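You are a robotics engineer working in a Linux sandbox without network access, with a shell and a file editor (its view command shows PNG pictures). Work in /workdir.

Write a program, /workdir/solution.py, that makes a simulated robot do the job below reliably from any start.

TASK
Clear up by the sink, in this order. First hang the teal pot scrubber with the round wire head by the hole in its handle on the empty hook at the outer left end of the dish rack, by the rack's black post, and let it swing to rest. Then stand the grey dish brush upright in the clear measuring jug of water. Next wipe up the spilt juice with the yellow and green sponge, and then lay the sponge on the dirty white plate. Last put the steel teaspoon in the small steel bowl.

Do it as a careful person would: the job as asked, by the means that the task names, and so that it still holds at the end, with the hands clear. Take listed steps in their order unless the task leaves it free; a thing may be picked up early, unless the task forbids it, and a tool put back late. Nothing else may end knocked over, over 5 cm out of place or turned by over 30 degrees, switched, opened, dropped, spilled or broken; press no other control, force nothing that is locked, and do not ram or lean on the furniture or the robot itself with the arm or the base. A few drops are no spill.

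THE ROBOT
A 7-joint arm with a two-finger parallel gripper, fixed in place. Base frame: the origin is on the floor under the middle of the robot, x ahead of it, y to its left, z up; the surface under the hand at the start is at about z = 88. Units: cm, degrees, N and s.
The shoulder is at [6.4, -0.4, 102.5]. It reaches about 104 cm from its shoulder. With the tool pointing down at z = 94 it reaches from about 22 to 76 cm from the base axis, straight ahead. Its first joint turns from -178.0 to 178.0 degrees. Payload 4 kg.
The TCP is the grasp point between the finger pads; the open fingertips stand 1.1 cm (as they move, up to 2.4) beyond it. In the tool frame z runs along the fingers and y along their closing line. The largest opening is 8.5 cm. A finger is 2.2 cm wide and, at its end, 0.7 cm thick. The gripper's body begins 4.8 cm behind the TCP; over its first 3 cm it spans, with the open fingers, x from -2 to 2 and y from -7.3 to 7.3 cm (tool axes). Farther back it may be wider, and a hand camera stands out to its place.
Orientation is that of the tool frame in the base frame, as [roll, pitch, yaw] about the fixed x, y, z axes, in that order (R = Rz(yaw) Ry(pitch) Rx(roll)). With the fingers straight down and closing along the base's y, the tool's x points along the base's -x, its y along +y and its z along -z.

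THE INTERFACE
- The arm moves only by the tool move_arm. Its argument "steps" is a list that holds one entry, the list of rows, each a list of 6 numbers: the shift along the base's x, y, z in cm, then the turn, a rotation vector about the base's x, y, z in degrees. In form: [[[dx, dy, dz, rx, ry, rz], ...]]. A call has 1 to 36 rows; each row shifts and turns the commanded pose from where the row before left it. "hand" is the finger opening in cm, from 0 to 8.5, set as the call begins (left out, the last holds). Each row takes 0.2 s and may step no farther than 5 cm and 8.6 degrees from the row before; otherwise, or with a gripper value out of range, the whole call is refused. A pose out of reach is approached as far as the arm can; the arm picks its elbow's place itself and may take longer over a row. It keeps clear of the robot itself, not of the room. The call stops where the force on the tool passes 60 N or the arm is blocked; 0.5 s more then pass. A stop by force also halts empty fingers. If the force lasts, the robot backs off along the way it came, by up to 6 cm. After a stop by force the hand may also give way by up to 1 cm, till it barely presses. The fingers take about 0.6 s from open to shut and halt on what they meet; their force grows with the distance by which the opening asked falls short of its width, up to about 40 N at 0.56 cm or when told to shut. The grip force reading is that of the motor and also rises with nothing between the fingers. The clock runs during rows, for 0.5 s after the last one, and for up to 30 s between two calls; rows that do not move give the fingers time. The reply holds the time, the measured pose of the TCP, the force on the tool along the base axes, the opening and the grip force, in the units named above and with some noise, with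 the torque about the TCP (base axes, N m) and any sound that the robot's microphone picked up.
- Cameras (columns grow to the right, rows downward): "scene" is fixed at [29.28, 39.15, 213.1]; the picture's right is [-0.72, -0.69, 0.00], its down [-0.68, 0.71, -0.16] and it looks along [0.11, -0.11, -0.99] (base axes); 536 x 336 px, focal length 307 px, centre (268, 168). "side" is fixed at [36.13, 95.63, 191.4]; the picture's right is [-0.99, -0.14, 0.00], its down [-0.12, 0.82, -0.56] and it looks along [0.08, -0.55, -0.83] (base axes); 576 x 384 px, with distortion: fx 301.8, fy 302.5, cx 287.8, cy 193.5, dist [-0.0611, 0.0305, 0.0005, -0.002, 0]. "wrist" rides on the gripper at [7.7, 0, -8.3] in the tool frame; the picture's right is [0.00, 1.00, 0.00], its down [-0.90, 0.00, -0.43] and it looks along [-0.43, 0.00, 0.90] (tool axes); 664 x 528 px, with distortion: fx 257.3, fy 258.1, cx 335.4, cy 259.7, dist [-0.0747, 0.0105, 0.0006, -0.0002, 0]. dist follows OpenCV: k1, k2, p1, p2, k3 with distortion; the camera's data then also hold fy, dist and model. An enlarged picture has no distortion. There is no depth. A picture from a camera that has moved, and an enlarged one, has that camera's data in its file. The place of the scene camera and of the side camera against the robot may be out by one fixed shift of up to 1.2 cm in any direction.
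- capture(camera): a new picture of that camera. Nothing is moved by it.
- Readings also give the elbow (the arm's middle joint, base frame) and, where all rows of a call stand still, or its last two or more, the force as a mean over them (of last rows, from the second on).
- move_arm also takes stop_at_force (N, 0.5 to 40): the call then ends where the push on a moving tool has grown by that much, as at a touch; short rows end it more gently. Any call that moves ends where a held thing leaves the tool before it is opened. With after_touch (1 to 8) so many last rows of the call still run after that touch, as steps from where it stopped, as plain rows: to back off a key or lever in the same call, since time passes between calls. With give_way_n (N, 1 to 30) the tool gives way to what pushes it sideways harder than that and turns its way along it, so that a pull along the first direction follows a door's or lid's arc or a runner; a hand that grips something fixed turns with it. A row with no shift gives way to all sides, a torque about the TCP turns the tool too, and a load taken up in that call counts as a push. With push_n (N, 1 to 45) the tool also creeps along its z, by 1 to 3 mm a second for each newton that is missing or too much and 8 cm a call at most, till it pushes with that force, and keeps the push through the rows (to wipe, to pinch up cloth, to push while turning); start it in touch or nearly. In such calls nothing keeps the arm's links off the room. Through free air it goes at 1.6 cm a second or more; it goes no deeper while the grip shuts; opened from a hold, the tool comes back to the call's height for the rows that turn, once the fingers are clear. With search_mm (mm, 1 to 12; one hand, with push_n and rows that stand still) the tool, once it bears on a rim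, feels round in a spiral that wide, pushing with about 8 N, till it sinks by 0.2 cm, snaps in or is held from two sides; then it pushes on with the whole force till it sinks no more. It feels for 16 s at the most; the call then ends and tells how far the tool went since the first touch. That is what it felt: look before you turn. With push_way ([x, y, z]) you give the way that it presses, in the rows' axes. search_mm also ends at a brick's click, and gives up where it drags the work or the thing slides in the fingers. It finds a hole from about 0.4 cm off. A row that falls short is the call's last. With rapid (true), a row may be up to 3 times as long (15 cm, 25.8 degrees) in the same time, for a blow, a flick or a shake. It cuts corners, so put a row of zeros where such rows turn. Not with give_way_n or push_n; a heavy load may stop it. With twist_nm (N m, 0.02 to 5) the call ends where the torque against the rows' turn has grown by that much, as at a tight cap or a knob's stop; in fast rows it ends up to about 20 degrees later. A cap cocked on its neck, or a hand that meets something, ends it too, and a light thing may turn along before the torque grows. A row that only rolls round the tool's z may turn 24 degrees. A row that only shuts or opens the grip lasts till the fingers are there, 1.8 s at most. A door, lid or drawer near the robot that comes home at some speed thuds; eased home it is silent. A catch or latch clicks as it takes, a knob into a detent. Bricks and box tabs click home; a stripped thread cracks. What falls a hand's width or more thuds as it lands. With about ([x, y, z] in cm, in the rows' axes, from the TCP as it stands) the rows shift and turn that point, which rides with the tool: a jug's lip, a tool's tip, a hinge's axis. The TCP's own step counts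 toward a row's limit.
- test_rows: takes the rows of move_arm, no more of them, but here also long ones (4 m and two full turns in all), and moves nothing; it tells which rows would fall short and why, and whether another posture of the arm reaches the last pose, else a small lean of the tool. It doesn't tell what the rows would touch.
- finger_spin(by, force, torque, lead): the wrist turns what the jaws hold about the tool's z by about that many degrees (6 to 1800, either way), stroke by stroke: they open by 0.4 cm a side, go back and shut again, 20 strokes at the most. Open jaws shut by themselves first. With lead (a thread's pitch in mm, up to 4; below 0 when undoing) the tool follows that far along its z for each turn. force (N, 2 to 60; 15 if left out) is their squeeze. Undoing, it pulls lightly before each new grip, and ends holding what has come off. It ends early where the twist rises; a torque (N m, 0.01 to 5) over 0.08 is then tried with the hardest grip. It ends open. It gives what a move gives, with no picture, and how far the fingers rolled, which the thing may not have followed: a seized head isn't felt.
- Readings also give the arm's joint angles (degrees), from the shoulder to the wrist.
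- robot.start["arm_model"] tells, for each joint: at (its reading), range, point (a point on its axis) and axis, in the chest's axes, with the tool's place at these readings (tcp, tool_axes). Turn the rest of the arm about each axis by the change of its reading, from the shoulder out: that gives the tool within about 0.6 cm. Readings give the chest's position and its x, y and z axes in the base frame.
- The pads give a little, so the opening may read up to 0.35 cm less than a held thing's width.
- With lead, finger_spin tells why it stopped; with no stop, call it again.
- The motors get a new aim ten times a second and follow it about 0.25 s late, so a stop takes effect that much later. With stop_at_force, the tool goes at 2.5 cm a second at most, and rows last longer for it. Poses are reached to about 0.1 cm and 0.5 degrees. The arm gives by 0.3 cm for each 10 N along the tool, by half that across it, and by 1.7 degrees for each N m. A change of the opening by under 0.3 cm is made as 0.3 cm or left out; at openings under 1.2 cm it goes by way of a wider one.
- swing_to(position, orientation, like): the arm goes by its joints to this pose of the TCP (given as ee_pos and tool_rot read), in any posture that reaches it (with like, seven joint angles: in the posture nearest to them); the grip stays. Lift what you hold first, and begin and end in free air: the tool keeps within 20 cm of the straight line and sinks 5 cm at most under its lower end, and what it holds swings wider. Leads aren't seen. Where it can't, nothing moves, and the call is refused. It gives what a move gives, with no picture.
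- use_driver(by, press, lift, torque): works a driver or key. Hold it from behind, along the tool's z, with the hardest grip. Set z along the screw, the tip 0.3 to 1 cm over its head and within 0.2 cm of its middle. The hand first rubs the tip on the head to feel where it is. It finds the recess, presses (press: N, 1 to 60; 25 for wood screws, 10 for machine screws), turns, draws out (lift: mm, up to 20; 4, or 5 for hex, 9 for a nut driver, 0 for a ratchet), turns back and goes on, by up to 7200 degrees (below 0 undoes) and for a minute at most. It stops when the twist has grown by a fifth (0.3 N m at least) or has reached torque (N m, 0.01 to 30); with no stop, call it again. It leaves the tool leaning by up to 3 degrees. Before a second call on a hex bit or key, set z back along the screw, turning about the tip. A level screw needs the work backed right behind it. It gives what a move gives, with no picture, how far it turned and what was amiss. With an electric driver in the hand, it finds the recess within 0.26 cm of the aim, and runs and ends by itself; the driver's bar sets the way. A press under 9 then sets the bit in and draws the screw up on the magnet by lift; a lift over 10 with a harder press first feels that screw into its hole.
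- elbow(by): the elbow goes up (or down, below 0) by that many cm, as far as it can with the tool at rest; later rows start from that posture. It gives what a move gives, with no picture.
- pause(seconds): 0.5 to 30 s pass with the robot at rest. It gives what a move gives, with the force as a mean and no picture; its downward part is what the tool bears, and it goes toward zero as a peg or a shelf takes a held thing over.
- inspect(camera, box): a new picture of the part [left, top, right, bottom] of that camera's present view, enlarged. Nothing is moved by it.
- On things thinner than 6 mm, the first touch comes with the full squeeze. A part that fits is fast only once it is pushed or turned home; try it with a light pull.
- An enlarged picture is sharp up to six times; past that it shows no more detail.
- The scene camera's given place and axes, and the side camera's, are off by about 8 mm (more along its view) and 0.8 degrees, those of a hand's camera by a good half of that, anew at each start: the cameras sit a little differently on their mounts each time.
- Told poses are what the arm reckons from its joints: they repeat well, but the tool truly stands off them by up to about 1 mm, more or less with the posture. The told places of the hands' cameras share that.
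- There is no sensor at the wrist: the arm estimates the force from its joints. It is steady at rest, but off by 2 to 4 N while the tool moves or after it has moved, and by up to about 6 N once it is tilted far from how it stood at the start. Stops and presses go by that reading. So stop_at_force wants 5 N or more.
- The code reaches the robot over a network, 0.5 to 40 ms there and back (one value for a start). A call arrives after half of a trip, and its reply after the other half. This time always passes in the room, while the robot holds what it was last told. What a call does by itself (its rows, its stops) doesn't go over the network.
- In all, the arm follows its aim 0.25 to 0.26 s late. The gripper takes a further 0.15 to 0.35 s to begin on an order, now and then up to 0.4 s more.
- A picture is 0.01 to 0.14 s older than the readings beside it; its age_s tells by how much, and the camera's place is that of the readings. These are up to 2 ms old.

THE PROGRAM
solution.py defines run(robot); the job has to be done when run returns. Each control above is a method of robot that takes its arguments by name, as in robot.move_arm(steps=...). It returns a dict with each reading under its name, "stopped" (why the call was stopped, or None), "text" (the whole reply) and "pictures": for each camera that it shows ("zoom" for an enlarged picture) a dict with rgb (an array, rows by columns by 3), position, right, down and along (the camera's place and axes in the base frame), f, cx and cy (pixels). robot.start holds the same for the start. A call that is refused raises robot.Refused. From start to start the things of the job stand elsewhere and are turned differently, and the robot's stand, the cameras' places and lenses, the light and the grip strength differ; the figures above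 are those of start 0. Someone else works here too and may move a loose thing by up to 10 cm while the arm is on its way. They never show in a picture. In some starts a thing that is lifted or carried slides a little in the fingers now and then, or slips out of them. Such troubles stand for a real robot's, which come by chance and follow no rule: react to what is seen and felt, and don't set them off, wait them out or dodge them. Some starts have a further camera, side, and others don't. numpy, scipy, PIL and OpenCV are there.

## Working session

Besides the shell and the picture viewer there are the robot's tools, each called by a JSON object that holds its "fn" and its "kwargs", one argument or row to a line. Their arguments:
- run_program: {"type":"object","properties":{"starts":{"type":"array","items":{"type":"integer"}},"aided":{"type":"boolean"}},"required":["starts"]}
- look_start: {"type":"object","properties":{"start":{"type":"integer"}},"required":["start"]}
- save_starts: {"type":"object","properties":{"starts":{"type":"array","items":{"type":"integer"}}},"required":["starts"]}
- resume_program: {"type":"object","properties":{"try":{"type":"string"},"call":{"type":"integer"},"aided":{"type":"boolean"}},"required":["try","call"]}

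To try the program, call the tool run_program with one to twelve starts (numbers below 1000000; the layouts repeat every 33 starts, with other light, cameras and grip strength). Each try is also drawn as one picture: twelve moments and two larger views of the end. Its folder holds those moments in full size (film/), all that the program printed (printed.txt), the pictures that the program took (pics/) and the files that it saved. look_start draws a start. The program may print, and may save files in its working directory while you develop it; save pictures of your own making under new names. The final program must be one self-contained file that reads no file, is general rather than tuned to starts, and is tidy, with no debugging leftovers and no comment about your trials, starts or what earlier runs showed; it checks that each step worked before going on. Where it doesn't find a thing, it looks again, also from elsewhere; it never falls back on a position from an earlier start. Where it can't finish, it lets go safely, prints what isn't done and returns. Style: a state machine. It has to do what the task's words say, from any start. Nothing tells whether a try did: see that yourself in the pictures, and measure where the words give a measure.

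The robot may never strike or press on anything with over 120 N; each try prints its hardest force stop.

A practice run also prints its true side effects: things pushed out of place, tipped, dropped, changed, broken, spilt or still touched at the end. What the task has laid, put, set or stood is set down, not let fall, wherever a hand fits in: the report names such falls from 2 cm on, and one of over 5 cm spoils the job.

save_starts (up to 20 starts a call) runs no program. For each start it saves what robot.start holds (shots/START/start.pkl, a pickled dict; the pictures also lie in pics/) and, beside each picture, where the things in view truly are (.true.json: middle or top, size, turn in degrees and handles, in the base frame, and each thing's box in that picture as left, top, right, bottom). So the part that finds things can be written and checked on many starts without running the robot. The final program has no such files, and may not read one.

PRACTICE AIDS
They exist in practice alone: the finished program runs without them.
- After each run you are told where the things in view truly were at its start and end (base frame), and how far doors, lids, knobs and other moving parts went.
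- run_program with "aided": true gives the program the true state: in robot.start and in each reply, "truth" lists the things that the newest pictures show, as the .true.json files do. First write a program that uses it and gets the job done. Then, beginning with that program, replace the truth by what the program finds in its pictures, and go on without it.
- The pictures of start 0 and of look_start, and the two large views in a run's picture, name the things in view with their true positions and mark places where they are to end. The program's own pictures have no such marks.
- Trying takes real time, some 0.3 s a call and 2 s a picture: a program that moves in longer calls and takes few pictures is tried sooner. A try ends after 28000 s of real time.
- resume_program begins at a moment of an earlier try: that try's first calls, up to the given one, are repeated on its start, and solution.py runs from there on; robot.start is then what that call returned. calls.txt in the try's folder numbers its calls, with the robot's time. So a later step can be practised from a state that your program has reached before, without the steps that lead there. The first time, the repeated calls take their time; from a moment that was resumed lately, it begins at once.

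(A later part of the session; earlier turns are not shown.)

```bash
cd /workdir; ls; wc -l src/*.py; ls dev; cat dev/mk_dev.sh; cat dev/trace_run.py
```

```text
dev
pics
runs
shots
solution.py
src
start0
view
  110 src/10_geometry.py
  338 src/20_arm.py
  198 src/30_things.py
  234 src/35_pictures.py
   66 src/38_looks.py
  222 src/40_sight.py
  469 src/50_job.py
 1637 total
calib.py
dbg2.py
dbg3.py
dbg_path.py
ds.py
ds_patch.py
ed.py
exp1.py
exp2.py
exp3.py
exp_common.py
fake.py
fing.py
fing2.py
fing3.py
geo.py
lib0.py
mech.py
mech2.py
mk_aided.sh
mk_dev.sh
mont.py
mount.pkl
mount_old.pkl
room.py
show.py
survey_run.py
t1.py
t10.py
t11.py
t12.py
t13.py
t14.py
t15.py
t16.py
t17.py
t18.py
t19.py
t2.py
t20.py
t21.py
t3.py
t4.py
t5.py
t6.py
t7.py
t8.py
t9.py
trace_run.py
truth_run.py
truth_sight.py
v.py
vis.py
# mk_dev.sh [run call [experiment.py]]
cd /workdir; (cat src/*.py; [ -n "$1" ] && echo "RESUME = ('$1', $2)"; [ -n "$3" ] && cat dev/$3; cat dev/trace_run.py) > solution.py; python -c "import solution"

RESUME = globals().get('RESUME')
def run(robot):
    import time, json, sys
    log, known, now = [], {t['name']: t for t in robot.start.get('truth', [])}, {}
    NAMES = {'plate': 'lunch plate'}
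    class Spy:
        Refused = robot.Refused; start = robot.start; calls = 0
        def __getattr__(s, name):
            def call(**k):
                Spy.calls += 1
                r = getattr(robot, name)(**k)
                if name in ('capture', 'inspect'):
                    now.clear(); now.update({t['name']: t for t in r.get('truth', [])}); known.update(now)
                    f = sys._getframe(2); st = []
                    while f: st.append(f.f_code.co_name); f = f.f_back
                    a = job.arm
                    log.append(dict(kind='zoom' if name == 'inspect' else 'wrist', stack=st[:5], step=job.step.words if job.left else '', truth=dict(now), known=dict(known), tool=a.tool.tolist(), opening=a.opening, held=a.held and a.held.name, in_hand=a.in_hand.tolist(), clock=r['clock'] if 'clock' in r else a.reading['clock'], places={k.name: None if v is None else v.tolist() for k, v in job.places.items()}, hook=None if job.hook is None else job.hook.tolist()))
                elif r.get('stopped') and 'as much as was asked' not in r['stopped']: say('STOPPED(%s)' % r['stopped'][:60])
                return r
            return call
    line = []
    def say(t): line.append(t)
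    import pickle, io, os
    spy = Spy(); THINGS = {t.name: t for t in LOOKS}
    class P(pickle.Pickler):
        def persistent_id(s, o):
            if o is spy: return 'robot'
            if isinstance(o, type) and globals().get(o.__name__) is o: return 'type' + o.__name__
            if isinstance(o, (Utensil, Vessel)): return o.name
            if isinstance(o, Step): return 'step%d' % STEPS.index(o)
            if isinstance(o, Picture) and o is not job.sight.lens or getattr(o, '__name__', '') in ('g', 'held') or o is job.arm.reading or job.clutter and o is job.clutter.distance and o is not None: return 'none'
    class U(pickle.Unpickler):
        def persistent_load(s, i): return spy if i == 'robot' else None if i == 'none' else STEPS[int(i[4:])] if i[:4] == 'step' else globals()[i[4:]] if i[:4] == 'type' else THINGS[i]
    first = State.SURVEY
    if RESUME:
        job, name, known0 = U(__import__('gzip').open('/workdir/runs/%s/state_%d.pkl' % RESUME)).load(); first = State[name.upper()]; job.arm.reading = robot.start; Spy.calls = RESUME[1]; known.update(known0)
        for o in (job, job.sight):
            for k in [k for k in vars(o) if hasattr(type(o), k)]: delattr(o, k)
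        job.survey = lambda: first
    else: job = Job(spy)
    job.sight.lens.light = job.sight.lens.edges = None
    def keep(name):
        if name in ('pick', 'hang', 'stand', 'wipe', 'lay', 'put', 'shift', 'recover', 'check') and not RESUME:
            with __import__('gzip').open('state_%d.pkl' % Spy.calls, 'wb', 1) as f: P(f).dump((job, name, known))
    if 'EXPERIMENT' in globals(): EXPERIMENT(job, known, say)
    def flush():
        if line: print(' '.join(line)); line.clear()
    for st in State:
        name = st.name.lower()
        if hasattr(job, name):
            def wrap_(f, name=name):
                def g():
                    say('%s@%d' % (name.upper(), Spy.calls)); keep(name)
                    try: return f()
                    except Exception: flush(); raise
                return g
            setattr(job, name, wrap_(getattr(job, name)))
    class Report(list):
        def append(s, x):
            if len(x) == 4:
                if x[2] < 0.3 or x[3][0] > 0.7 or x[1] < 0.5: say('g(%.1f %.2f %.1f)' % (x[1], x[2], x[3][0]))
            elif x[0] == 'resting' or x[1] < 0.4: say('%s%.2f' % (x[0][:4], x[1]))
    globals()['REPORT'] = Report()
    def error(thing, frame):
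        t = known.get(NAMES.get(thing.name, thing.name))
        if t is None: return ''
        c = carry(frame, {SCRUBBER: (10.65, 0, 0), JUG: (1.4, 0, 0)}.get(thing, (0, 0, 0)))
        e = np.linalg.norm(c[:2] - t['centre'][:2]); a = wrap(heading(frame[:3, 0]) - t['yaw'] - 90 * (thing is SCRUBBER)) if thing in (SCRUBBER, BRUSH, SPOON, JUG) else 0
        return '%s!%.1f,%.0f' % (thing.name.split()[-1], e, a) if e > 1.0 or abs(a) > 6 else ''
    for name in ('search', 'locate'):
        def wrap2(f):
            def g(thing, *a):
                frame = f(thing, *a); t = thing.name.split()[-1] + '?' if frame is None else error(thing, frame)
                if t: say(t)
                return frame
            return g
        setattr(job.sight, name, wrap2(getattr(job.sight, name)))
    hold = job.sight.hold
    def held(u, h):
        n = hold(u, h); d, a = apart(inverse(h), inverse(n))
        if d > 0.8 or a > 6: say('slid(%.1f,%.0f)' % (d, a))
        return n
    job.sight.hold = held
    t = time.process_time()
    try: job.run()
    finally:
        b = known.get('dish brush')
        if b: say('tilt %s' % b.get('tilt'))
        say('clock %.0f cpu %.0f' % (job.arm.reading['clock'], time.process_time() - t)); flush(); json.dump(log, open('log2.json', 'w'))
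```

```bash
cd /workdir; cat src/10_geometry.py src/20_arm.py
```

```text
import itertools
from dataclasses import dataclass, replace
from enum import Enum, auto
from functools import cached_property

import cv2
import numpy as np
from numpy.lib.stride_tricks import sliding_window_view
from scipy import ndimage
from scipy.spatial.transform import Rotation

COUNTER = 88.0
X, Y, Z = np.eye(3)


class Trouble(Exception):
    """A step did not work; the state machine decides how to go on."""


# ---------------------------------------------------------------- geometry

def unit(v):
    v = np.asarray(v, float)
    return v / np.maximum(np.linalg.norm(v, axis=-1, keepdims=True), 1e-9)


def pose(position=(0, 0, 0), axes=np.eye(3)):
    frame = np.eye(4)
    frame[:3, :3], frame[:3, 3] = axes, position
    return frame


def turn(axis, degrees):
    return pose(axes=Rotation.from_rotvec(np.asarray(axis, float) * degrees, degrees=True).as_matrix())


def shift(x=0.0, y=0.0, z=0.0):
    return pose((x, y, z))


def inverse(frame):
    return np.linalg.inv(frame)


def carry(frame, points):
    """The points of a frame (or of a stack of frames) in the outer axes."""
    points = np.asarray(points, float)
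    if points.ndim == 1:
        return frame[..., :3, :3] @ points + frame[..., :3, 3]
    return points @ np.swapaxes(frame[..., :3, :3], -1, -2) + frame[..., None, :3, 3]


def heading(v):
    return float(np.degrees(np.arctan2(v[1], v[0])))


def wrap(degrees):
    return (degrees + 180) % 360 - 180


def between(a, b, share):
    """The frame so far along the straight way from a to b."""
    swing = Rotation.from_matrix(b[:3, :3] @ a[:3, :3].T).as_rotvec()
    return pose(a[:3, 3] + share * (b[:3, 3] - a[:3, 3]),
                Rotation.from_rotvec(share * swing).as_matrix() @ a[:3, :3])


def apart(a, b):
    """Distance (cm) and angle (degrees) between two frames."""
    angle = Rotation.from_matrix(b[:3, :3] @ a[:3, :3].T).magnitude()
    return float(np.linalg.norm(b[:3, 3] - a[:3, 3])), float(np.degrees(angle))


def along(corners, step, weights=1.0):
    """The corners of a polyline, with points between them at most a step apart."""
    corners = np.asarray(corners, float)
    pieces = [np.linspace(a, b, int(np.linalg.norm((b - a) * weights) / step) + 1, endpoint=False)
              for a, b in zip(corners, corners[1:])]
    return np.vstack([*pieces, corners[-1]])


def circle(radius, z=0.0, count=60, x=0.0):
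    angle = np.arange(count) * 2 * np.pi / count
    return np.column_stack([x + radius * np.cos(angle), radius * np.sin(angle), np.full(count, z)])


def lattice(*ranges):
    return np.array(list(itertools.product(*ranges)), float)


def moves(rows):
    """A stack of frames from rows of a shift and a rotation vector."""
    frames = np.tile(np.eye(4), (len(rows), 1, 1))
    frames[:, :3, 3], frames[:, :3, :3] = rows[:, :3], Rotation.from_rotvec(rows[:, 3:], degrees=True).as_matrix()
    return frames


def refine(score, frame, spread, pivot=(0, 0, 0), count=120, rounds=10):
    """The best frame near this one and its score, found by narrowing a cloud of moves about a pivot."""
    random, middle, scatter = np.random.default_rng(0), np.zeros(6), np.diag(spread)
    best, most = frame, -np.inf
    for _ in range(rounds):
        rows = np.vstack([middle, middle + random.normal(size=(count, len(scatter))) @ scatter])
        frames = frame @ pose(pivot) @ moves(rows) @ inverse(pose(pivot))
        scores = score(frames)
        good = np.argsort(-scores)[:12]
        if scores[good[0]] > most:
            best, most = frames[good[0]], float(scores[good[0]])
        middle, scatter = rows[good].mean(axis=0), (rows[good] - middle) / np.sqrt(len(good))
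    return best, most
# ---------------------------------------------------------------- the arm and its surroundings

DOWN = pose(axes=np.diag([1.0, -1.0, -1.0]))
CAMERA = pose((7.7, 0, -8.3), np.column_stack([(0, 1, 0), (-0.9028, 0, -0.4301), (-0.4301, 0, 0.9028)]))
WIDE_OPEN = 8.5
PAD_BALLS = 6
LEVER = np.array([2, 2, 1.5, 1.5, 0.8, 1.0, 0.4])


def fingertip(opening):
    """How far the fingertips stand beyond the TCP at this opening."""
    return min(2.4, np.sqrt(5.715 ** 2 - (opening / 2 - 0.49) ** 2) - 3.2)


def pad_corners(opening):
    return lattice((-1.1, 1.1), (-opening / 2 - 0.7, opening / 2 + 0.7), (fingertip(opening),))


def hand_balls(opening):
    """Balls (x, y, z, radius) in the tool frame that cover the hand; the pads come first."""
    half, tip = opening / 2, fingertip(opening)
    paired = [(0.5, half + 0.4, tip - 0.7, 0.7), (-0.5, half + 0.4, tip - 0.7, 0.7),
              (0, half + 0.6, tip - 2.4, 1.2), (0, half + 1.5, tip - 4.8, 1.7),
              (0, 4.4 + 0.12 * opening, -6.8, 2.0), (5.3, 2.6, -16, 2.6)]
    single = [(0, 0, -7.5, 3.4), (0, 0, -11.5, 4.2), (0, 0, -16, 4.3), (0, 0, -21, 4.3), (0, 0, -26, 5.5),
              (0, 0, -31, 6.5), (8.2, 0, -9.4, 2.2), (5, 0, -9.5, 1.8)]
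    return np.array([(x, side * y, z, r) for x, y, z, r in paired for side in (1, -1)] + single)


class Kinematics:
    """The arm's joints, in radians; every method takes a stack of postures or poses."""

    def __init__(self, start):
        model = start["arm_model"]
        chest = pose(start["chest position"], np.array(start["chest axes"]).T)
        self.zero = np.radians(model["at"])
        self.low, self.high = (np.radians(model["range"]) + np.radians([5, -5])).T
        self.points = carry(chest, model["point"])
        self.axes = unit(np.array(model["axis"]) @ chest[:3, :3].T)
        self.tool = tool_pose(start)
        self.shoulder = self.points[1]
        self.upper, self.fore, self.hand = np.linalg.norm(
            np.diff([*self.points[[1, 3, 5]], self.tool[:3, 3]], axis=0), axis=1)

    def forward(self, postures):
        """The tool's frames, and a point and the axis of each joint."""
        count = len(postures)
        moved = np.tile(np.eye(4), (count, 1, 1))
        points, axes = np.empty((2, count, 7, 3))
        for joint, (point, axis) in enumerate(zip(self.points, self.axes)):
            points[:, joint], axes[:, joint] = carry(moved, point), moved[:, :3, :3] @ axis
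            angle = (postures[:, joint] - self.zero[joint])[:, None, None]
            cross = np.cross(np.eye(3), axis)
            step = np.tile(np.eye(4), (count, 1, 1))
            step[:, :3, :3] += np.sin(angle) * cross + (1 - np.cos(angle)) * (cross @ cross)
            step[:, :3, 3] = point - step[:, :3, :3] @ point
            moved = moved @ step
        return moved @ self.tool, points, axes

    def track(self, frames, postures, rounds=25):
        """The postures near the given ones that reach the frames, and which of them do."""
        for _ in range(rounds):
            tools, points, axes = self.forward(postures)
            swing = Rotation.from_matrix(frames[:, :3, :3] @ np.swapaxes(tools[:, :3, :3], 1, 2)).as_rotvec()
            miss = np.hstack([(frames[:, :3, 3] - tools[:, :3, 3]) / 30, swing])
            reached = np.abs(miss).max(axis=1) < 2e-3
            if reached.all():
                break
            rates = np.concatenate([np.cross(axes, tools[:, None, :3, 3] - points) / 30, axes], axis=2)
            pull = np.linalg.solve(np.swapaxes(rates, 1, 2) @ rates + 1e-3 * np.eye(6), miss[..., None])
            step = (rates @ pull)[..., 0]
            step /= np.maximum(1, np.abs(step).max(axis=1, keepdims=True) / 0.3)
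            postures = np.clip(postures + step, self.low, self.high)
        return postures, reached

    def solve(self, frames, bend):
        """Postures with the elbow up and the wrist bent to the given side (1 or -1)."""
        reach = frames[:, :3, 3] - self.hand * frames[:, :3, 2] - self.shoulder
        span = np.clip(np.linalg.norm(reach, axis=1), 25, self.upper + self.fore - 0.2)
        postures = np.zeros((len(frames), 7))
        postures[:, 0] = np.arctan2(reach[:, 1], reach[:, 0])
        postures[:, 1] = (np.arctan2(np.hypot(reach[:, 0], reach[:, 1]), reach[:, 2])
                          - np.arccos((self.upper ** 2 + span ** 2 - self.fore ** 2) / (2 * self.upper * span)))
        postures[:, 3] = np.arccos((span ** 2 - self.upper ** 2 - self.fore ** 2) / (2 * self.upper * self.fore))

        def angle(axis, a, b):
            return np.arctan2(np.sum(axis * np.cross(a, b), axis=1), np.sum(a * b, axis=1))

        tools, _, axes = self.forward(postures)
        hinge = bend * unit(np.cross(tools[:, :3, 2], frames[:, :3, 2]))
        postures[:, 4] = angle(axes[:, 4], axes[:, 5], hinge)
        postures[:, 5] = angle(hinge, tools[:, :3, 2], frames[:, :3, 2])
        tools, _, axes = self.forward(postures)
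        postures[:, 6] = angle(axes[:, 6], tools[:, :3, 0], frames[:, :3, 0])
        return self.track(frames, np.clip(postures, self.low, self.high))


@dataclass
class Block:
    """An upright prism with rounded corners, or only its wall."""
    frame: np.ndarray
    half: tuple
    radius: float
    bottom: float
    top: float
    hollow: bool = False

    def gap(self, points):
        local = (points[..., :2] - self.frame[:2, 3]) @ self.frame[:2, :2]
        side = np.linalg.norm(np.maximum(np.abs(local) - self.half, 0), axis=-1) - self.radius
        if self.hollow:
            side = np.abs(side)
        level = np.maximum(self.bottom - points[..., 2], points[..., 2] - self.top)
        return np.hypot(np.maximum(side, 0), np.maximum(level, 0))


def box(frame, xs, ys, zs):
    middle = frame @ shift(np.mean(xs), np.mean(ys))
    return Block(middle, (np.ptp(xs) / 2, np.ptp(ys) / 2), 0.0, *zs)


@dataclass
class Balls:
    balls: np.ndarray

    def gap(self, points):
        return (np.linalg.norm(points[..., None, :] - self.balls[:, :3], axis=-1) - self.balls[:, 3]).min(axis=-1)


@dataclass
class Several:
    parts: tuple

    def gap(self, points):
        return np.min([part.gap(points) for part in self.parts], axis=0)


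class Planner:
    """Finds postures and paths that keep the arm, and what it holds, off the obstacles."""

    def __init__(self, kinematics):
        self.kinematics = kinematics
        self.obstacles = {"counter": box(pose(), (-300, 300), (-300, 300), (0, COUNTER)),
                          "mast": Block(shift(-3, 18), (0, 0), 3.0, 0, 150),
                          "mast head": Block(shift(0, 17), (5, 5), 2.0, 150, 160)}
        self.random = np.random.default_rng(0)

    def clearance(self, postures, opening, load=(), touching=()):
        """The least gap of each posture. Pads and load may come up to what is named in touching."""
        tools, joints, _ = self.kinematics.forward(postures)
        balls = np.vstack([np.reshape(load, (-1, 4)), hand_balls(opening)])
        points = carry(tools, balls[:, :3])
        shoulder, elbow, wrist = joints[:, 1:2], joints[:, 3:4], joints[:, 5:6]
        share = np.clip(np.sum((points - shoulder) * (elbow - shoulder), axis=2) / self.kinematics.upper ** 2, 0, 1)
        own = np.linalg.norm(points - shoulder - share[..., None] * (elbow - shoulder), axis=2) - 6.5
        column = Block(pose(self.kinematics.points[0]), (0, 0), 6.0, 0, self.kinematics.shoulder[2])
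        least = (np.minimum(own, column.gap(points)) - balls[:, 3]).min(axis=1)
        links = [elbow + t * (wrist - elbow) for t in (0, 0.3, 0.55, 0.8)] + [shoulder + 0.7 * (elbow - shoulder)]
        points = np.concatenate([points, *links], axis=1)
        radii = np.r_[balls[:, 3], 7.5, 5.5, 4.8, 5.5, 6.0]
        for name, obstacle in self.obstacles.items():
            first = len(load) + PAD_BALLS if name in touching else 0
            least = np.minimum(least, (obstacle.gap(points[:, first:]) - radii[first:]).min(axis=1))
        return least

    def rate(self, ways, near, opening, load=(), touching=()):
        """The first posture and the cost of each way (a row of tool frames); infinite where it is barred."""
        ways = np.asarray(ways)
        firsts, costs = np.zeros((len(ways), 7)), np.full(len(ways), np.inf)
        for bend in (1, -1):
            first, able = self.kinematics.solve(ways[:, 0], bend)
            alive = np.flatnonzero(able)
            postures, gap, cost = first[alive], np.inf, 0.25 * np.abs(first[alive] - near).max(axis=1)
            for step in range(ways.shape[1]):
                if not len(alive):
                    break
                onward, able = self.kinematics.track(ways[alive, step], postures, 12)
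                cost += np.maximum(np.abs(onward - postures).max(axis=1) - 0.9, 0) + self.strain(onward) / 2
                gap = np.minimum(gap, self.clearance(onward, opening, load, touching))
                able &= gap > -0.4
                alive, postures, gap, cost = alive[able], onward[able], gap[able], cost[able]
            cost = cost + 0.15 * np.maximum(3.5 - gap, 0) ** 2
            better = cost < costs[alive]
            firsts[alive[better]], costs[alive[better]] = first[alive[better]], cost[better]
        return firsts, costs

    def strain(self, postures):
        """A cost for nearness to the joints' ends and for an elbow that is swung aside."""
        slack = np.minimum(postures - self.kinematics.low, self.kinematics.high - postures)
        return np.sum(np.maximum(1 - slack / 0.2, 0) ** 2, axis=1) + 0.3 * postures[:, 2] ** 2

    def path(self, start, goal, opening, load):
        """Postures that lead from start to goal, with as wide a margin as can be found."""
        ends = np.array([start, goal])
        at_ends = self.clearance(ends, opening, load) - 0.4

        def advance(a, b):
            """The postures from a toward b, as far as they keep the margin, and whether that is all the way."""
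            postures = np.linspace(a, b, int(np.abs(b - a).max() / 0.04) + 2)[1:]
            away = np.maximum(np.linalg.norm((postures[:, None] - ends) * LEVER, axis=2) - 0.1, 0)
            good = self.clearance(postures, opening, load) >= np.minimum(margin, (at_ends + margin * away).min(axis=1))
            return postures[np.logical_and.accumulate(good)], good.all()

        for margin, count in ((3.0, 200), (2.0, 400), (1.0, 800)):
            if advance(start, goal)[1]:
                return [goal]
            rough = self.grow(ends, self.scatter(ends, count // 2), advance)
            if rough is not None:
                for _ in range(3):
                    rough, smooth = along(rough, 0.15, LEVER)[::-1], []
                    while len(rough) > 1:
                        smooth.append(rough[0])
                        rough = rough[next(i for i in range(len(rough) - 1, 0, -1)
                                           if i == 1 or advance(rough[0], rough[i])[1]):]
                    rough = [*smooth, rough[0]]
                return rough[-2::-1]
        raise Trouble("no clear path")

    def scatter(self, ends, count):
        """Random postures: with the tool drawn back from either end, and between such."""
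        tools, random = self.kinematics.forward(ends)[0], self.random
        frames = [shift(*random.normal(0, 6, 3)) @ backed(tools[i % 2], *random.uniform(0, 20, 2))
                  @ turn(random.normal(size=3), 15) for i in range(count)]
        near = self.kinematics.track(np.array(frames), np.tile(ends, (count // 2, 1)), 10)[0]
        a, b = near[random.integers(count, size=(2, count))]
        spread = random.uniform(0.1, 1, (count, 1)) * (0.7, 0.35, 0.15, 0.6, 0.5, 0.5, 0.6)
        mixed = a + random.random((count, 1)) * (b - a) + random.normal(0, spread)
        return random.permutation(np.vstack([near, np.clip(mixed, self.kinematics.low, self.kinematics.high)]))

    @staticmethod
    def grow(ends, aims, advance):
        """Grows a tree of postures from each end toward the aims, and returns a route once they meet."""
        trees = [[[end]] for end in ends]
        for count, aim in enumerate(aims):
            routes = {}
            for side in (count % 2, 1 - count % 2):
                tips = np.array([route[-1] for route in trees[side]])
                route = trees[side][int(np.argmin(np.linalg.norm((tips - aim) * LEVER, axis=1)))]
                postures, whole = advance(route[-1], aim)
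                if not len(postures):
                    break
                aim = postures[-1 if whole else len(postures) * 2 // 3]
                routes[side] = route + [aim]
                trees[side].append(routes[side])
            else:
                if whole:
                    return routes[0] + routes[1][-2::-1]
        return None


def backed(frames, distance, rise=0.0):
    """Tool frames drawn back along the fingers, and raised."""
    return shift(z=rise) @ frames @ shift(z=-distance)


def tool_pose(reading):
    return pose(reading["ee_pos"], Rotation.from_euler("xyz", reading["tool_rot"], degrees=True).as_matrix())




class Arm:
    """Moves the real arm, keeps its latest readings and knows what it holds."""

    def __init__(self, robot):
        self.robot, self.reading = robot, robot.start
        self.kinematics = Kinematics(robot.start)
        self.planner = Planner(self.kinematics)
        self.held, self.in_hand, self.lost_at = None, pose(), None

    @property
    def tool(self):
        return tool_pose(self.reading)

    @property
    def posture(self):
        return np.radians(self.reading["joint angles"])

    @property
    def opening(self):
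        return float(np.clip(self.reading["grip_width"], 0, WIDE_OPEN))

    @property
    def load(self):
        return self.held.balls_in(self.in_hand) if self.held else ()

    def note(self, reading):
        """Keeps a reply, and tells whether the move was stopped."""
        self.reading = reading
        if self.held and not self.held.is_held(reading):
            name, self.held = self.held.name, None
            self.lost_at = shift(*(self.tool @ self.in_hand)[:2, 3], COUNTER)
            raise Trouble(f"the {name} slipped out of the fingers")
        return bool(reading["stopped"])

    def pause(self, seconds):
        self.note(self.robot.pause(seconds=seconds))

    def fingers(self, opening):
        self.note(self.robot.move_arm(steps=[[[0.0] * 6]], hand=float(opening)))

    def glide(self, *frames, step=2.5, **options):
        """Goes on straight lines through the frames, and tells whether it was stopped on the way."""
        rows, last = [], self.tool
        for frame in frames:
            distance, angle = apart(last, frame)
            count = int(max(distance / step, angle / (2 * step))) + 1
            swing = Rotation.from_matrix(frame[:3, :3] @ last[:3, :3].T).as_rotvec(degrees=True)
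            rows += [(np.r_[frame[:3, 3] - last[:3, 3], swing] / count).tolist()] * count
            last = frame
        return any(self.note(self.robot.move_arm(steps=[rows[first:first + 36]], **options))
                   for first in range(0, len(rows), 36))

    def go(self, *frames, **options):
        """Glides where nothing is to be touched."""
        if self.glide(*frames, **options):
            raise Trouble(f"the arm was stopped: {self.reading['stopped']}")
        if apart(self.tool, frames[-1])[0] > 1.0:
            raise Trouble("the arm fell short of its goal")

    def travel(self, goal):
        """Goes to a posture by a path that clears all known obstacles."""
        for corner in self.planner.path(self.posture, goal, self.opening, self.load):
            start = self.posture
            pieces = int(np.abs(corner - start).max() / np.radians(45)) + 1
            for posture in np.linspace(start, corner, pieces + 1)[1:]:
                self.swing(posture)

    def swing(self, posture):
        frames = self.kinematics.forward(np.linspace(self.posture, posture, 7)[1:])[0]
        try:
            stopped = self.note(self.robot.swing_to(
                position=frames[-1, :3, 3].tolist(), like=np.degrees(posture).tolist(),
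                orientation=Rotation.from_matrix(frames[-1, :3, :3]).as_euler("xyz", degrees=True).tolist()))
        except self.robot.Refused:
            stopped = self.glide(*frames)
        if stopped:
            raise Trouble(f"the arm was stopped: {self.reading['stopped']}")
```

```bash
cd /workdir; cat src/30_things.py
```

```text
# ---------------------------------------------------------------- the things and the ways to handle them

@dataclass(frozen=True, eq=False)
class Utensil:
    """A thing to be picked up. Its frame lies on the counter, with x toward its working end."""
    name: str
    balls: np.ndarray
    width: float            # where it is gripped
    widths: tuple           # finger openings at which it is held
    spots: tuple            # places along x to grip it, the best first
    tilts: tuple            # of the fingers toward the working end, the best first
    leans: tuple            # of the fingers to the side
    sides: tuple            # where the hand's camera is: 0 over the working end, 180 over the other
    other_spots: tuple = () # places that do for shifting it
    floor: float = 0.2      # the fingertips' gap to the counter
    squeeze: float = 0.0    # the opening asked for when gripping

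    @property
    def opening(self):
        return min(self.width + 2.0, WIDE_OPEN)

    def is_held(self, reading):
        return self.widths[0] < reading["grip_width"] < self.widths[1] and reading["finger_force"] > 2

    def balls_in(self, frame):
        return np.column_stack([carry(frame, self.balls[:, :3]), self.balls[:, 3]])

    def obstacle(self, frame):
        return Balls(self.balls_in(frame))

    def middle(self, spot):
        """The point on the thing's axis at this place along x."""
        return np.array([spot, 0, np.interp(spot, self.balls[:, 0], self.balls[:, 2])])

    def grasps(self, any_hold=False):
        """Tool frames in the thing's frame and their costs; with any_hold, those that only serve to shift it."""
        choices = (self.spots, self.tilts, self.leans, self.sides)
        if any_hold:
            choices = (self.spots + self.other_spots, range(-45, 46, 15), range(-30, 31, 10), (0, 180))
        frames, costs = [], []
        for spot, tilt, lean, side in lattice(*choices):
            frame, middle = turn(X, lean) @ turn(Y, -tilt) @ DOWN @ turn(Z, side), self.middle(spot)
            corners = carry(frame, pad_corners(self.width + 1.5 * (lean != 0)))[:, 2]
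            z = self.floor - min(corners.min(), carry(frame, pad_corners(self.width))[:, 2].min())
            if self.floor + self.width * np.sin(np.radians(abs(lean))) < middle[2] + 0.1:
                x, y = frame[:2, 2] * (middle[2] - z) / frame[2, 2]
                frames.append(shift(spot - x, -y, z) @ frame)
                costs.append(abs(spot - self.spots[0]) / 12 + abs(tilt - self.tilts[0]) / 60 + abs(lean) / 12)
        return np.array(frames), np.array(costs)


@dataclass(frozen=True, eq=False)
class Vessel:
    """A round thing that stands on the counter. Its frame lies on the counter under its middle, x toward any handle."""
    name: str
    radius: float
    height: float
    hollow: bool = False
    spout_to_handle: tuple = ()

    def obstacle(self, frame):
        levels = (COUNTER, COUNTER + self.height)
        parts = [Block(frame, (0, 0), self.radius, *levels, self.hollow)]
        if self.spout_to_handle:
            parts.append(box(frame, self.spout_to_handle, (-1.5, 1.5), levels))
        return Several(parts)


SCRUBBER = Utensil("pot scrubber", np.vstack([along([(0, 0, 0.4, 1.15), (15, 0, 0.4, 1.2)], 2.2), (19.2, 0, 1.4, 3.5)]),
                   width=2.5, widths=(1.2, 3.2), floor=0.03,
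                   spots=(9.3,), tilts=(0, -8, 8), leans=(0,), sides=(180,), other_spots=(5,))
BRUSH = Utensil("dish brush", along([(-11.7, 0, 0.6, 0.9), (-7, 0, 1.3, 1.25), (5, 0, 3, 1), (7.5, 0, 2.1, 2.1),
                                     (10, 0, 2, 2.5)], 2.7),
                width=2.5, widths=(0.9, 3.2),
                spots=(-6.5, -8.5), tilts=(45, 38, 52), leans=(0, -8, 8), sides=(0,), other_spots=(-3, 1, 4.5))
SPONGE = Utensil("sponge", lattice((-2.9, 0, 2.9), (-1.4, 1.4), (1.6,), (1.8,)),
                 width=6.0, widths=(3.0, 6.6), floor=0.9, squeeze=4.0,
                 spots=(0,), tilts=(0, 15, -15, 25, -25, 35, -35, 45, -45), leans=(0, -6, 6), sides=(0, 180))
SPOON = Utensil("teaspoon", np.vstack([along([(-6.5, 0, 0.15, 0.5), (-3.5, 0, 0.35, 0.5), (1.7, 0, 1.3, 0.4)], 1.5),
                                       (5, 0, 0.8, 1.7)]),
                width=0.8, widths=(0.15, 1.6), floor=-0.03,
                spots=(-0.7, 0.5, -1.7), tilts=(0, 15, -15, 30), leans=(0,), sides=(0, 180))
JUG = Vessel("measuring jug", 6.0, 14.5, spout_to_handle=(-8.2, 10))
PLATE = Vessel("plate", 10.0, 2.0)
BEAKER = Vessel("beaker", 4.1, 16.2)
BOWL = Vessel("steel bowl", 7.0, 5.3, hollow=True)

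HOOK_WIRE = np.array([(0, 0, 0), (0.9, 0, -0.79), (1.78, 0, -0.79), (2.48, 0, -0.16), (2.48, 0, 3.5)])
HOOK_ON_RACK = shift(14.8, 0.8, 29.3)
HOLE = shift(z=0.4)


def furniture(rack):
    """The dish rack and what is built round it. Its frame lies on the counter at the free end of its foot."""
    def part(xs, ys, zs):
        return box(rack, xs, ys, COUNTER + np.array(zs))

    return {"wall": part((27.5, 60), (-200, 200), (0, 150)),
            "cupboard": part((-7, 30), (-200, 200), (64, 150)),
            "shelf": part((-1.5, 24), (-80, -0.6), (34, 64)),
            "foot": part((-1, 24), (-1, 1), (0, 3.0)),
            "post": part((20.8, 24), (-1, 1), (0, 57)),
            "boards": part((19, 30), (5, 46), (0, 36)),
            "hanging utensils": part((15.8, 24), (-70, -4.5), (13, 34)),
            "tap": part((-6.5, 24), (-39, -33), (0, 34))}


def on_hook(hook, x, z, pitch, yaw=0.0):
    """The scrubber's frame with its hole at this place from the hook's tip, and its head swung out by pitch."""
    return hook @ shift(x, 0, z) @ turn(Z, yaw) @ turn(Y, 90 + pitch) @ turn(X, 180) @ inverse(HOLE)


def hanging_ways(hook):
    """Scrubber frames that lead its hole over the tip and down the wire, and their costs."""
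    choices = lattice((20, 16, 12), (0, -8, 8))
    ways = [[on_hook(hook, -3, 1.1, pitch, yaw), on_hook(hook, -0.33, 0.1, pitch, yaw),
             on_hook(hook, 0.45, -0.39, pitch, yaw), on_hook(hook, 0.9, -0.7, pitch - 4, yaw),
             on_hook(hook, 1.3, -0.8, 8, yaw), on_hook(hook, 1.3, -1.25, 8, yaw)] for pitch, yaw in choices]
    return np.array(ways), (20 - choices[:, 0]) / 15 + np.abs(choices[:, 1]) / 15


def in_jug(jug, side, roll, offset, height, lean):
    """The brush's frame, head down in the jug and leaning to a side."""
    return jug @ turn(Z, side) @ shift(offset, 0, height) @ turn(Y, 90 + lean) @ turn(X, roll) @ shift(-10, 0, -2)


def standing_ways(jug, bowl):
    """Brush frames from over the jug to leaning on its rim, away from the spout and the bowl, and their costs."""
    choices, ways = lattice(range(-105, 106, 35), range(0, 360, 30), (35, 20)), []
    for side, roll, slant in choices:
        over = in_jug(jug, side, roll, 0, JUG.height + 7, 0)
        ways.append([over @ shift(10, 0, 2) @ turn(Y, -slant) @ shift(-10, 0, -2), over,
                     in_jug(jug, side, roll, 0, 5, 0), in_jug(jug, side, roll, 1.4, 2.8, 16)])
    toward_bowl = np.cos(np.radians(choices[:, 0] - heading(carry(inverse(jug), bowl[:3, 3])) + 30))
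    return np.array(ways), np.abs(choices[:, 1] - 180) / 600 + (35 - choices[:, 2]) / 40 + (1 + toward_bowl) / 2


def in_bowl(bowl, side, roll=0.0, offset=3.0, slope=31):
    """The spoon's frame with its tip on the bowl's bottom and its handle over the rim."""
    return bowl @ turn(Z, side) @ shift(offset, 0, 0.8) @ turn(Y, slope) @ shift(-6.3, 0, -0.5) @ turn(X, roll)


def putting_ways(bowl):
    """Spoon frames from over the bowl down into it, and their costs."""
    choices = lattice(range(0, 360, 15), range(-45, 46, 15), (0, 1))
    lying = np.array([in_bowl(bowl, side, roll, 3 - 1.5 * steep, 31 + 8 * steep) for side, roll, steep in choices])
    ways = np.stack([shift(z=rise) @ lying for rise in (BOWL.height + 2.5, 3, 0)], axis=1)
    return ways, np.abs(choices[:, 1]) / 150 + choices[:, 2] / 5


def leaning(head, level, play, rim, rolls):
    """Frames with a thing's head at a level within some play of the origin, and its handle on a rim (radius, z)."""
    x, y, side, roll = lattice(*[np.linspace(-play, play, 9)] * 2, range(0, 360, 6), rolls).T
    ahead = x * np.cos(np.radians(side)) + y * np.sin(np.radians(side))
    slope = np.degrees(np.arctan2(rim[1] - level, ahead + np.sqrt(np.abs(rim[0] ** 2 - x * x - y * y + ahead ** 2))))
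    turns = Rotation.from_euler("ZYX", np.column_stack([side, slope, roll]), degrees=True).as_rotvec(degrees=True)
    return moves(np.column_stack([x, y, np.full_like(x, level), turns])[np.hypot(x, y) <= play]) @ inverse(pose(head))


def resting_frames(utensil):
    """The frames, in that of its vessel, in which a thing may come to rest there."""
    if utensil is BRUSH:
        return leaning((10, 0, 2), 2.8, 3.0, (4.9, JUG.height), range(0, 360, 90))
    if utensil is SPOON:
        return leaning((6.3, 0, 0.6), 0.9, 5.2, (6.7, BOWL.height + 0.3), (0, 180))
    return moves(lattice(range(-4, 5), range(-4, 5), (0.6,), (0,), (0,), range(0, 180, 10)))


def laying_ways(spots, height=0.0, pitch=15):
    """Frames of a thing lying flat, from over the spots down onto them and turned every way, and their costs."""
    ways = [[shift(*spot[:2], COUNTER + height + rise) @ turn(Z, yaw) for rise in (9, 0)]
            for spot in spots for yaw in range(0, 360, pitch)]
    return np.array(ways), np.zeros(len(ways))


def wiping_ways(spill):
    """Sponge frames for strokes to and fro in two lanes that cover the spill's points, and their costs."""
    ways = []
    for yaw in range(0, 360, 15):
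        axes = shift(*spill.mean(axis=0)) @ turn(Z, yaw)
        local = carry(inverse(axes), spill)[:, :2]
        middle, half = (local.max(axis=0) + local.min(axis=0)) / 2, np.ptp(local, axis=0) / 2
        lane, stroke = max(half[0] - 3, 0.5), max(half[1] + 0.5, 3)
        ways.append([axes @ shift(*middle) @ shift(x * lane, y * stroke, z)
                     for x, y, z in ((0, 0, 9), (0, 0, 0), (-1, -1, 0), (-1, 1, 0), (1, 1, 0), (1, -1, 0))])
    return np.array(ways), np.zeros(len(ways))


def views(point, distances, holding):
    """Tool frames from which the hand's camera sees a point clear of the fingers, and their costs."""
    choices = lattice(range(0, 360, 45), range(-135, 136, 45), (0, 20, 40), distances)
    choices = choices[(choices[:, 2] > 0) | (choices[:, 0] == 0)]
    aim = turn(X, -24) @ turn(Y, -18) if holding else turn(X, -10)
    frames = [shift(*point) @ turn(Z, azimuth) @ turn(Y, -slant) @ DOWN @ turn(Z, 90 + roll + 180 * (slant == 0 == roll))
              @ shift(z=-distance) @ aim @ inverse(CAMERA) for azimuth, roll, slant, distance in choices]
    return np.array(frames)[:, None], choices[:, 2] / 50 + np.abs(choices[:, 3] - distances[0]) / 30
```

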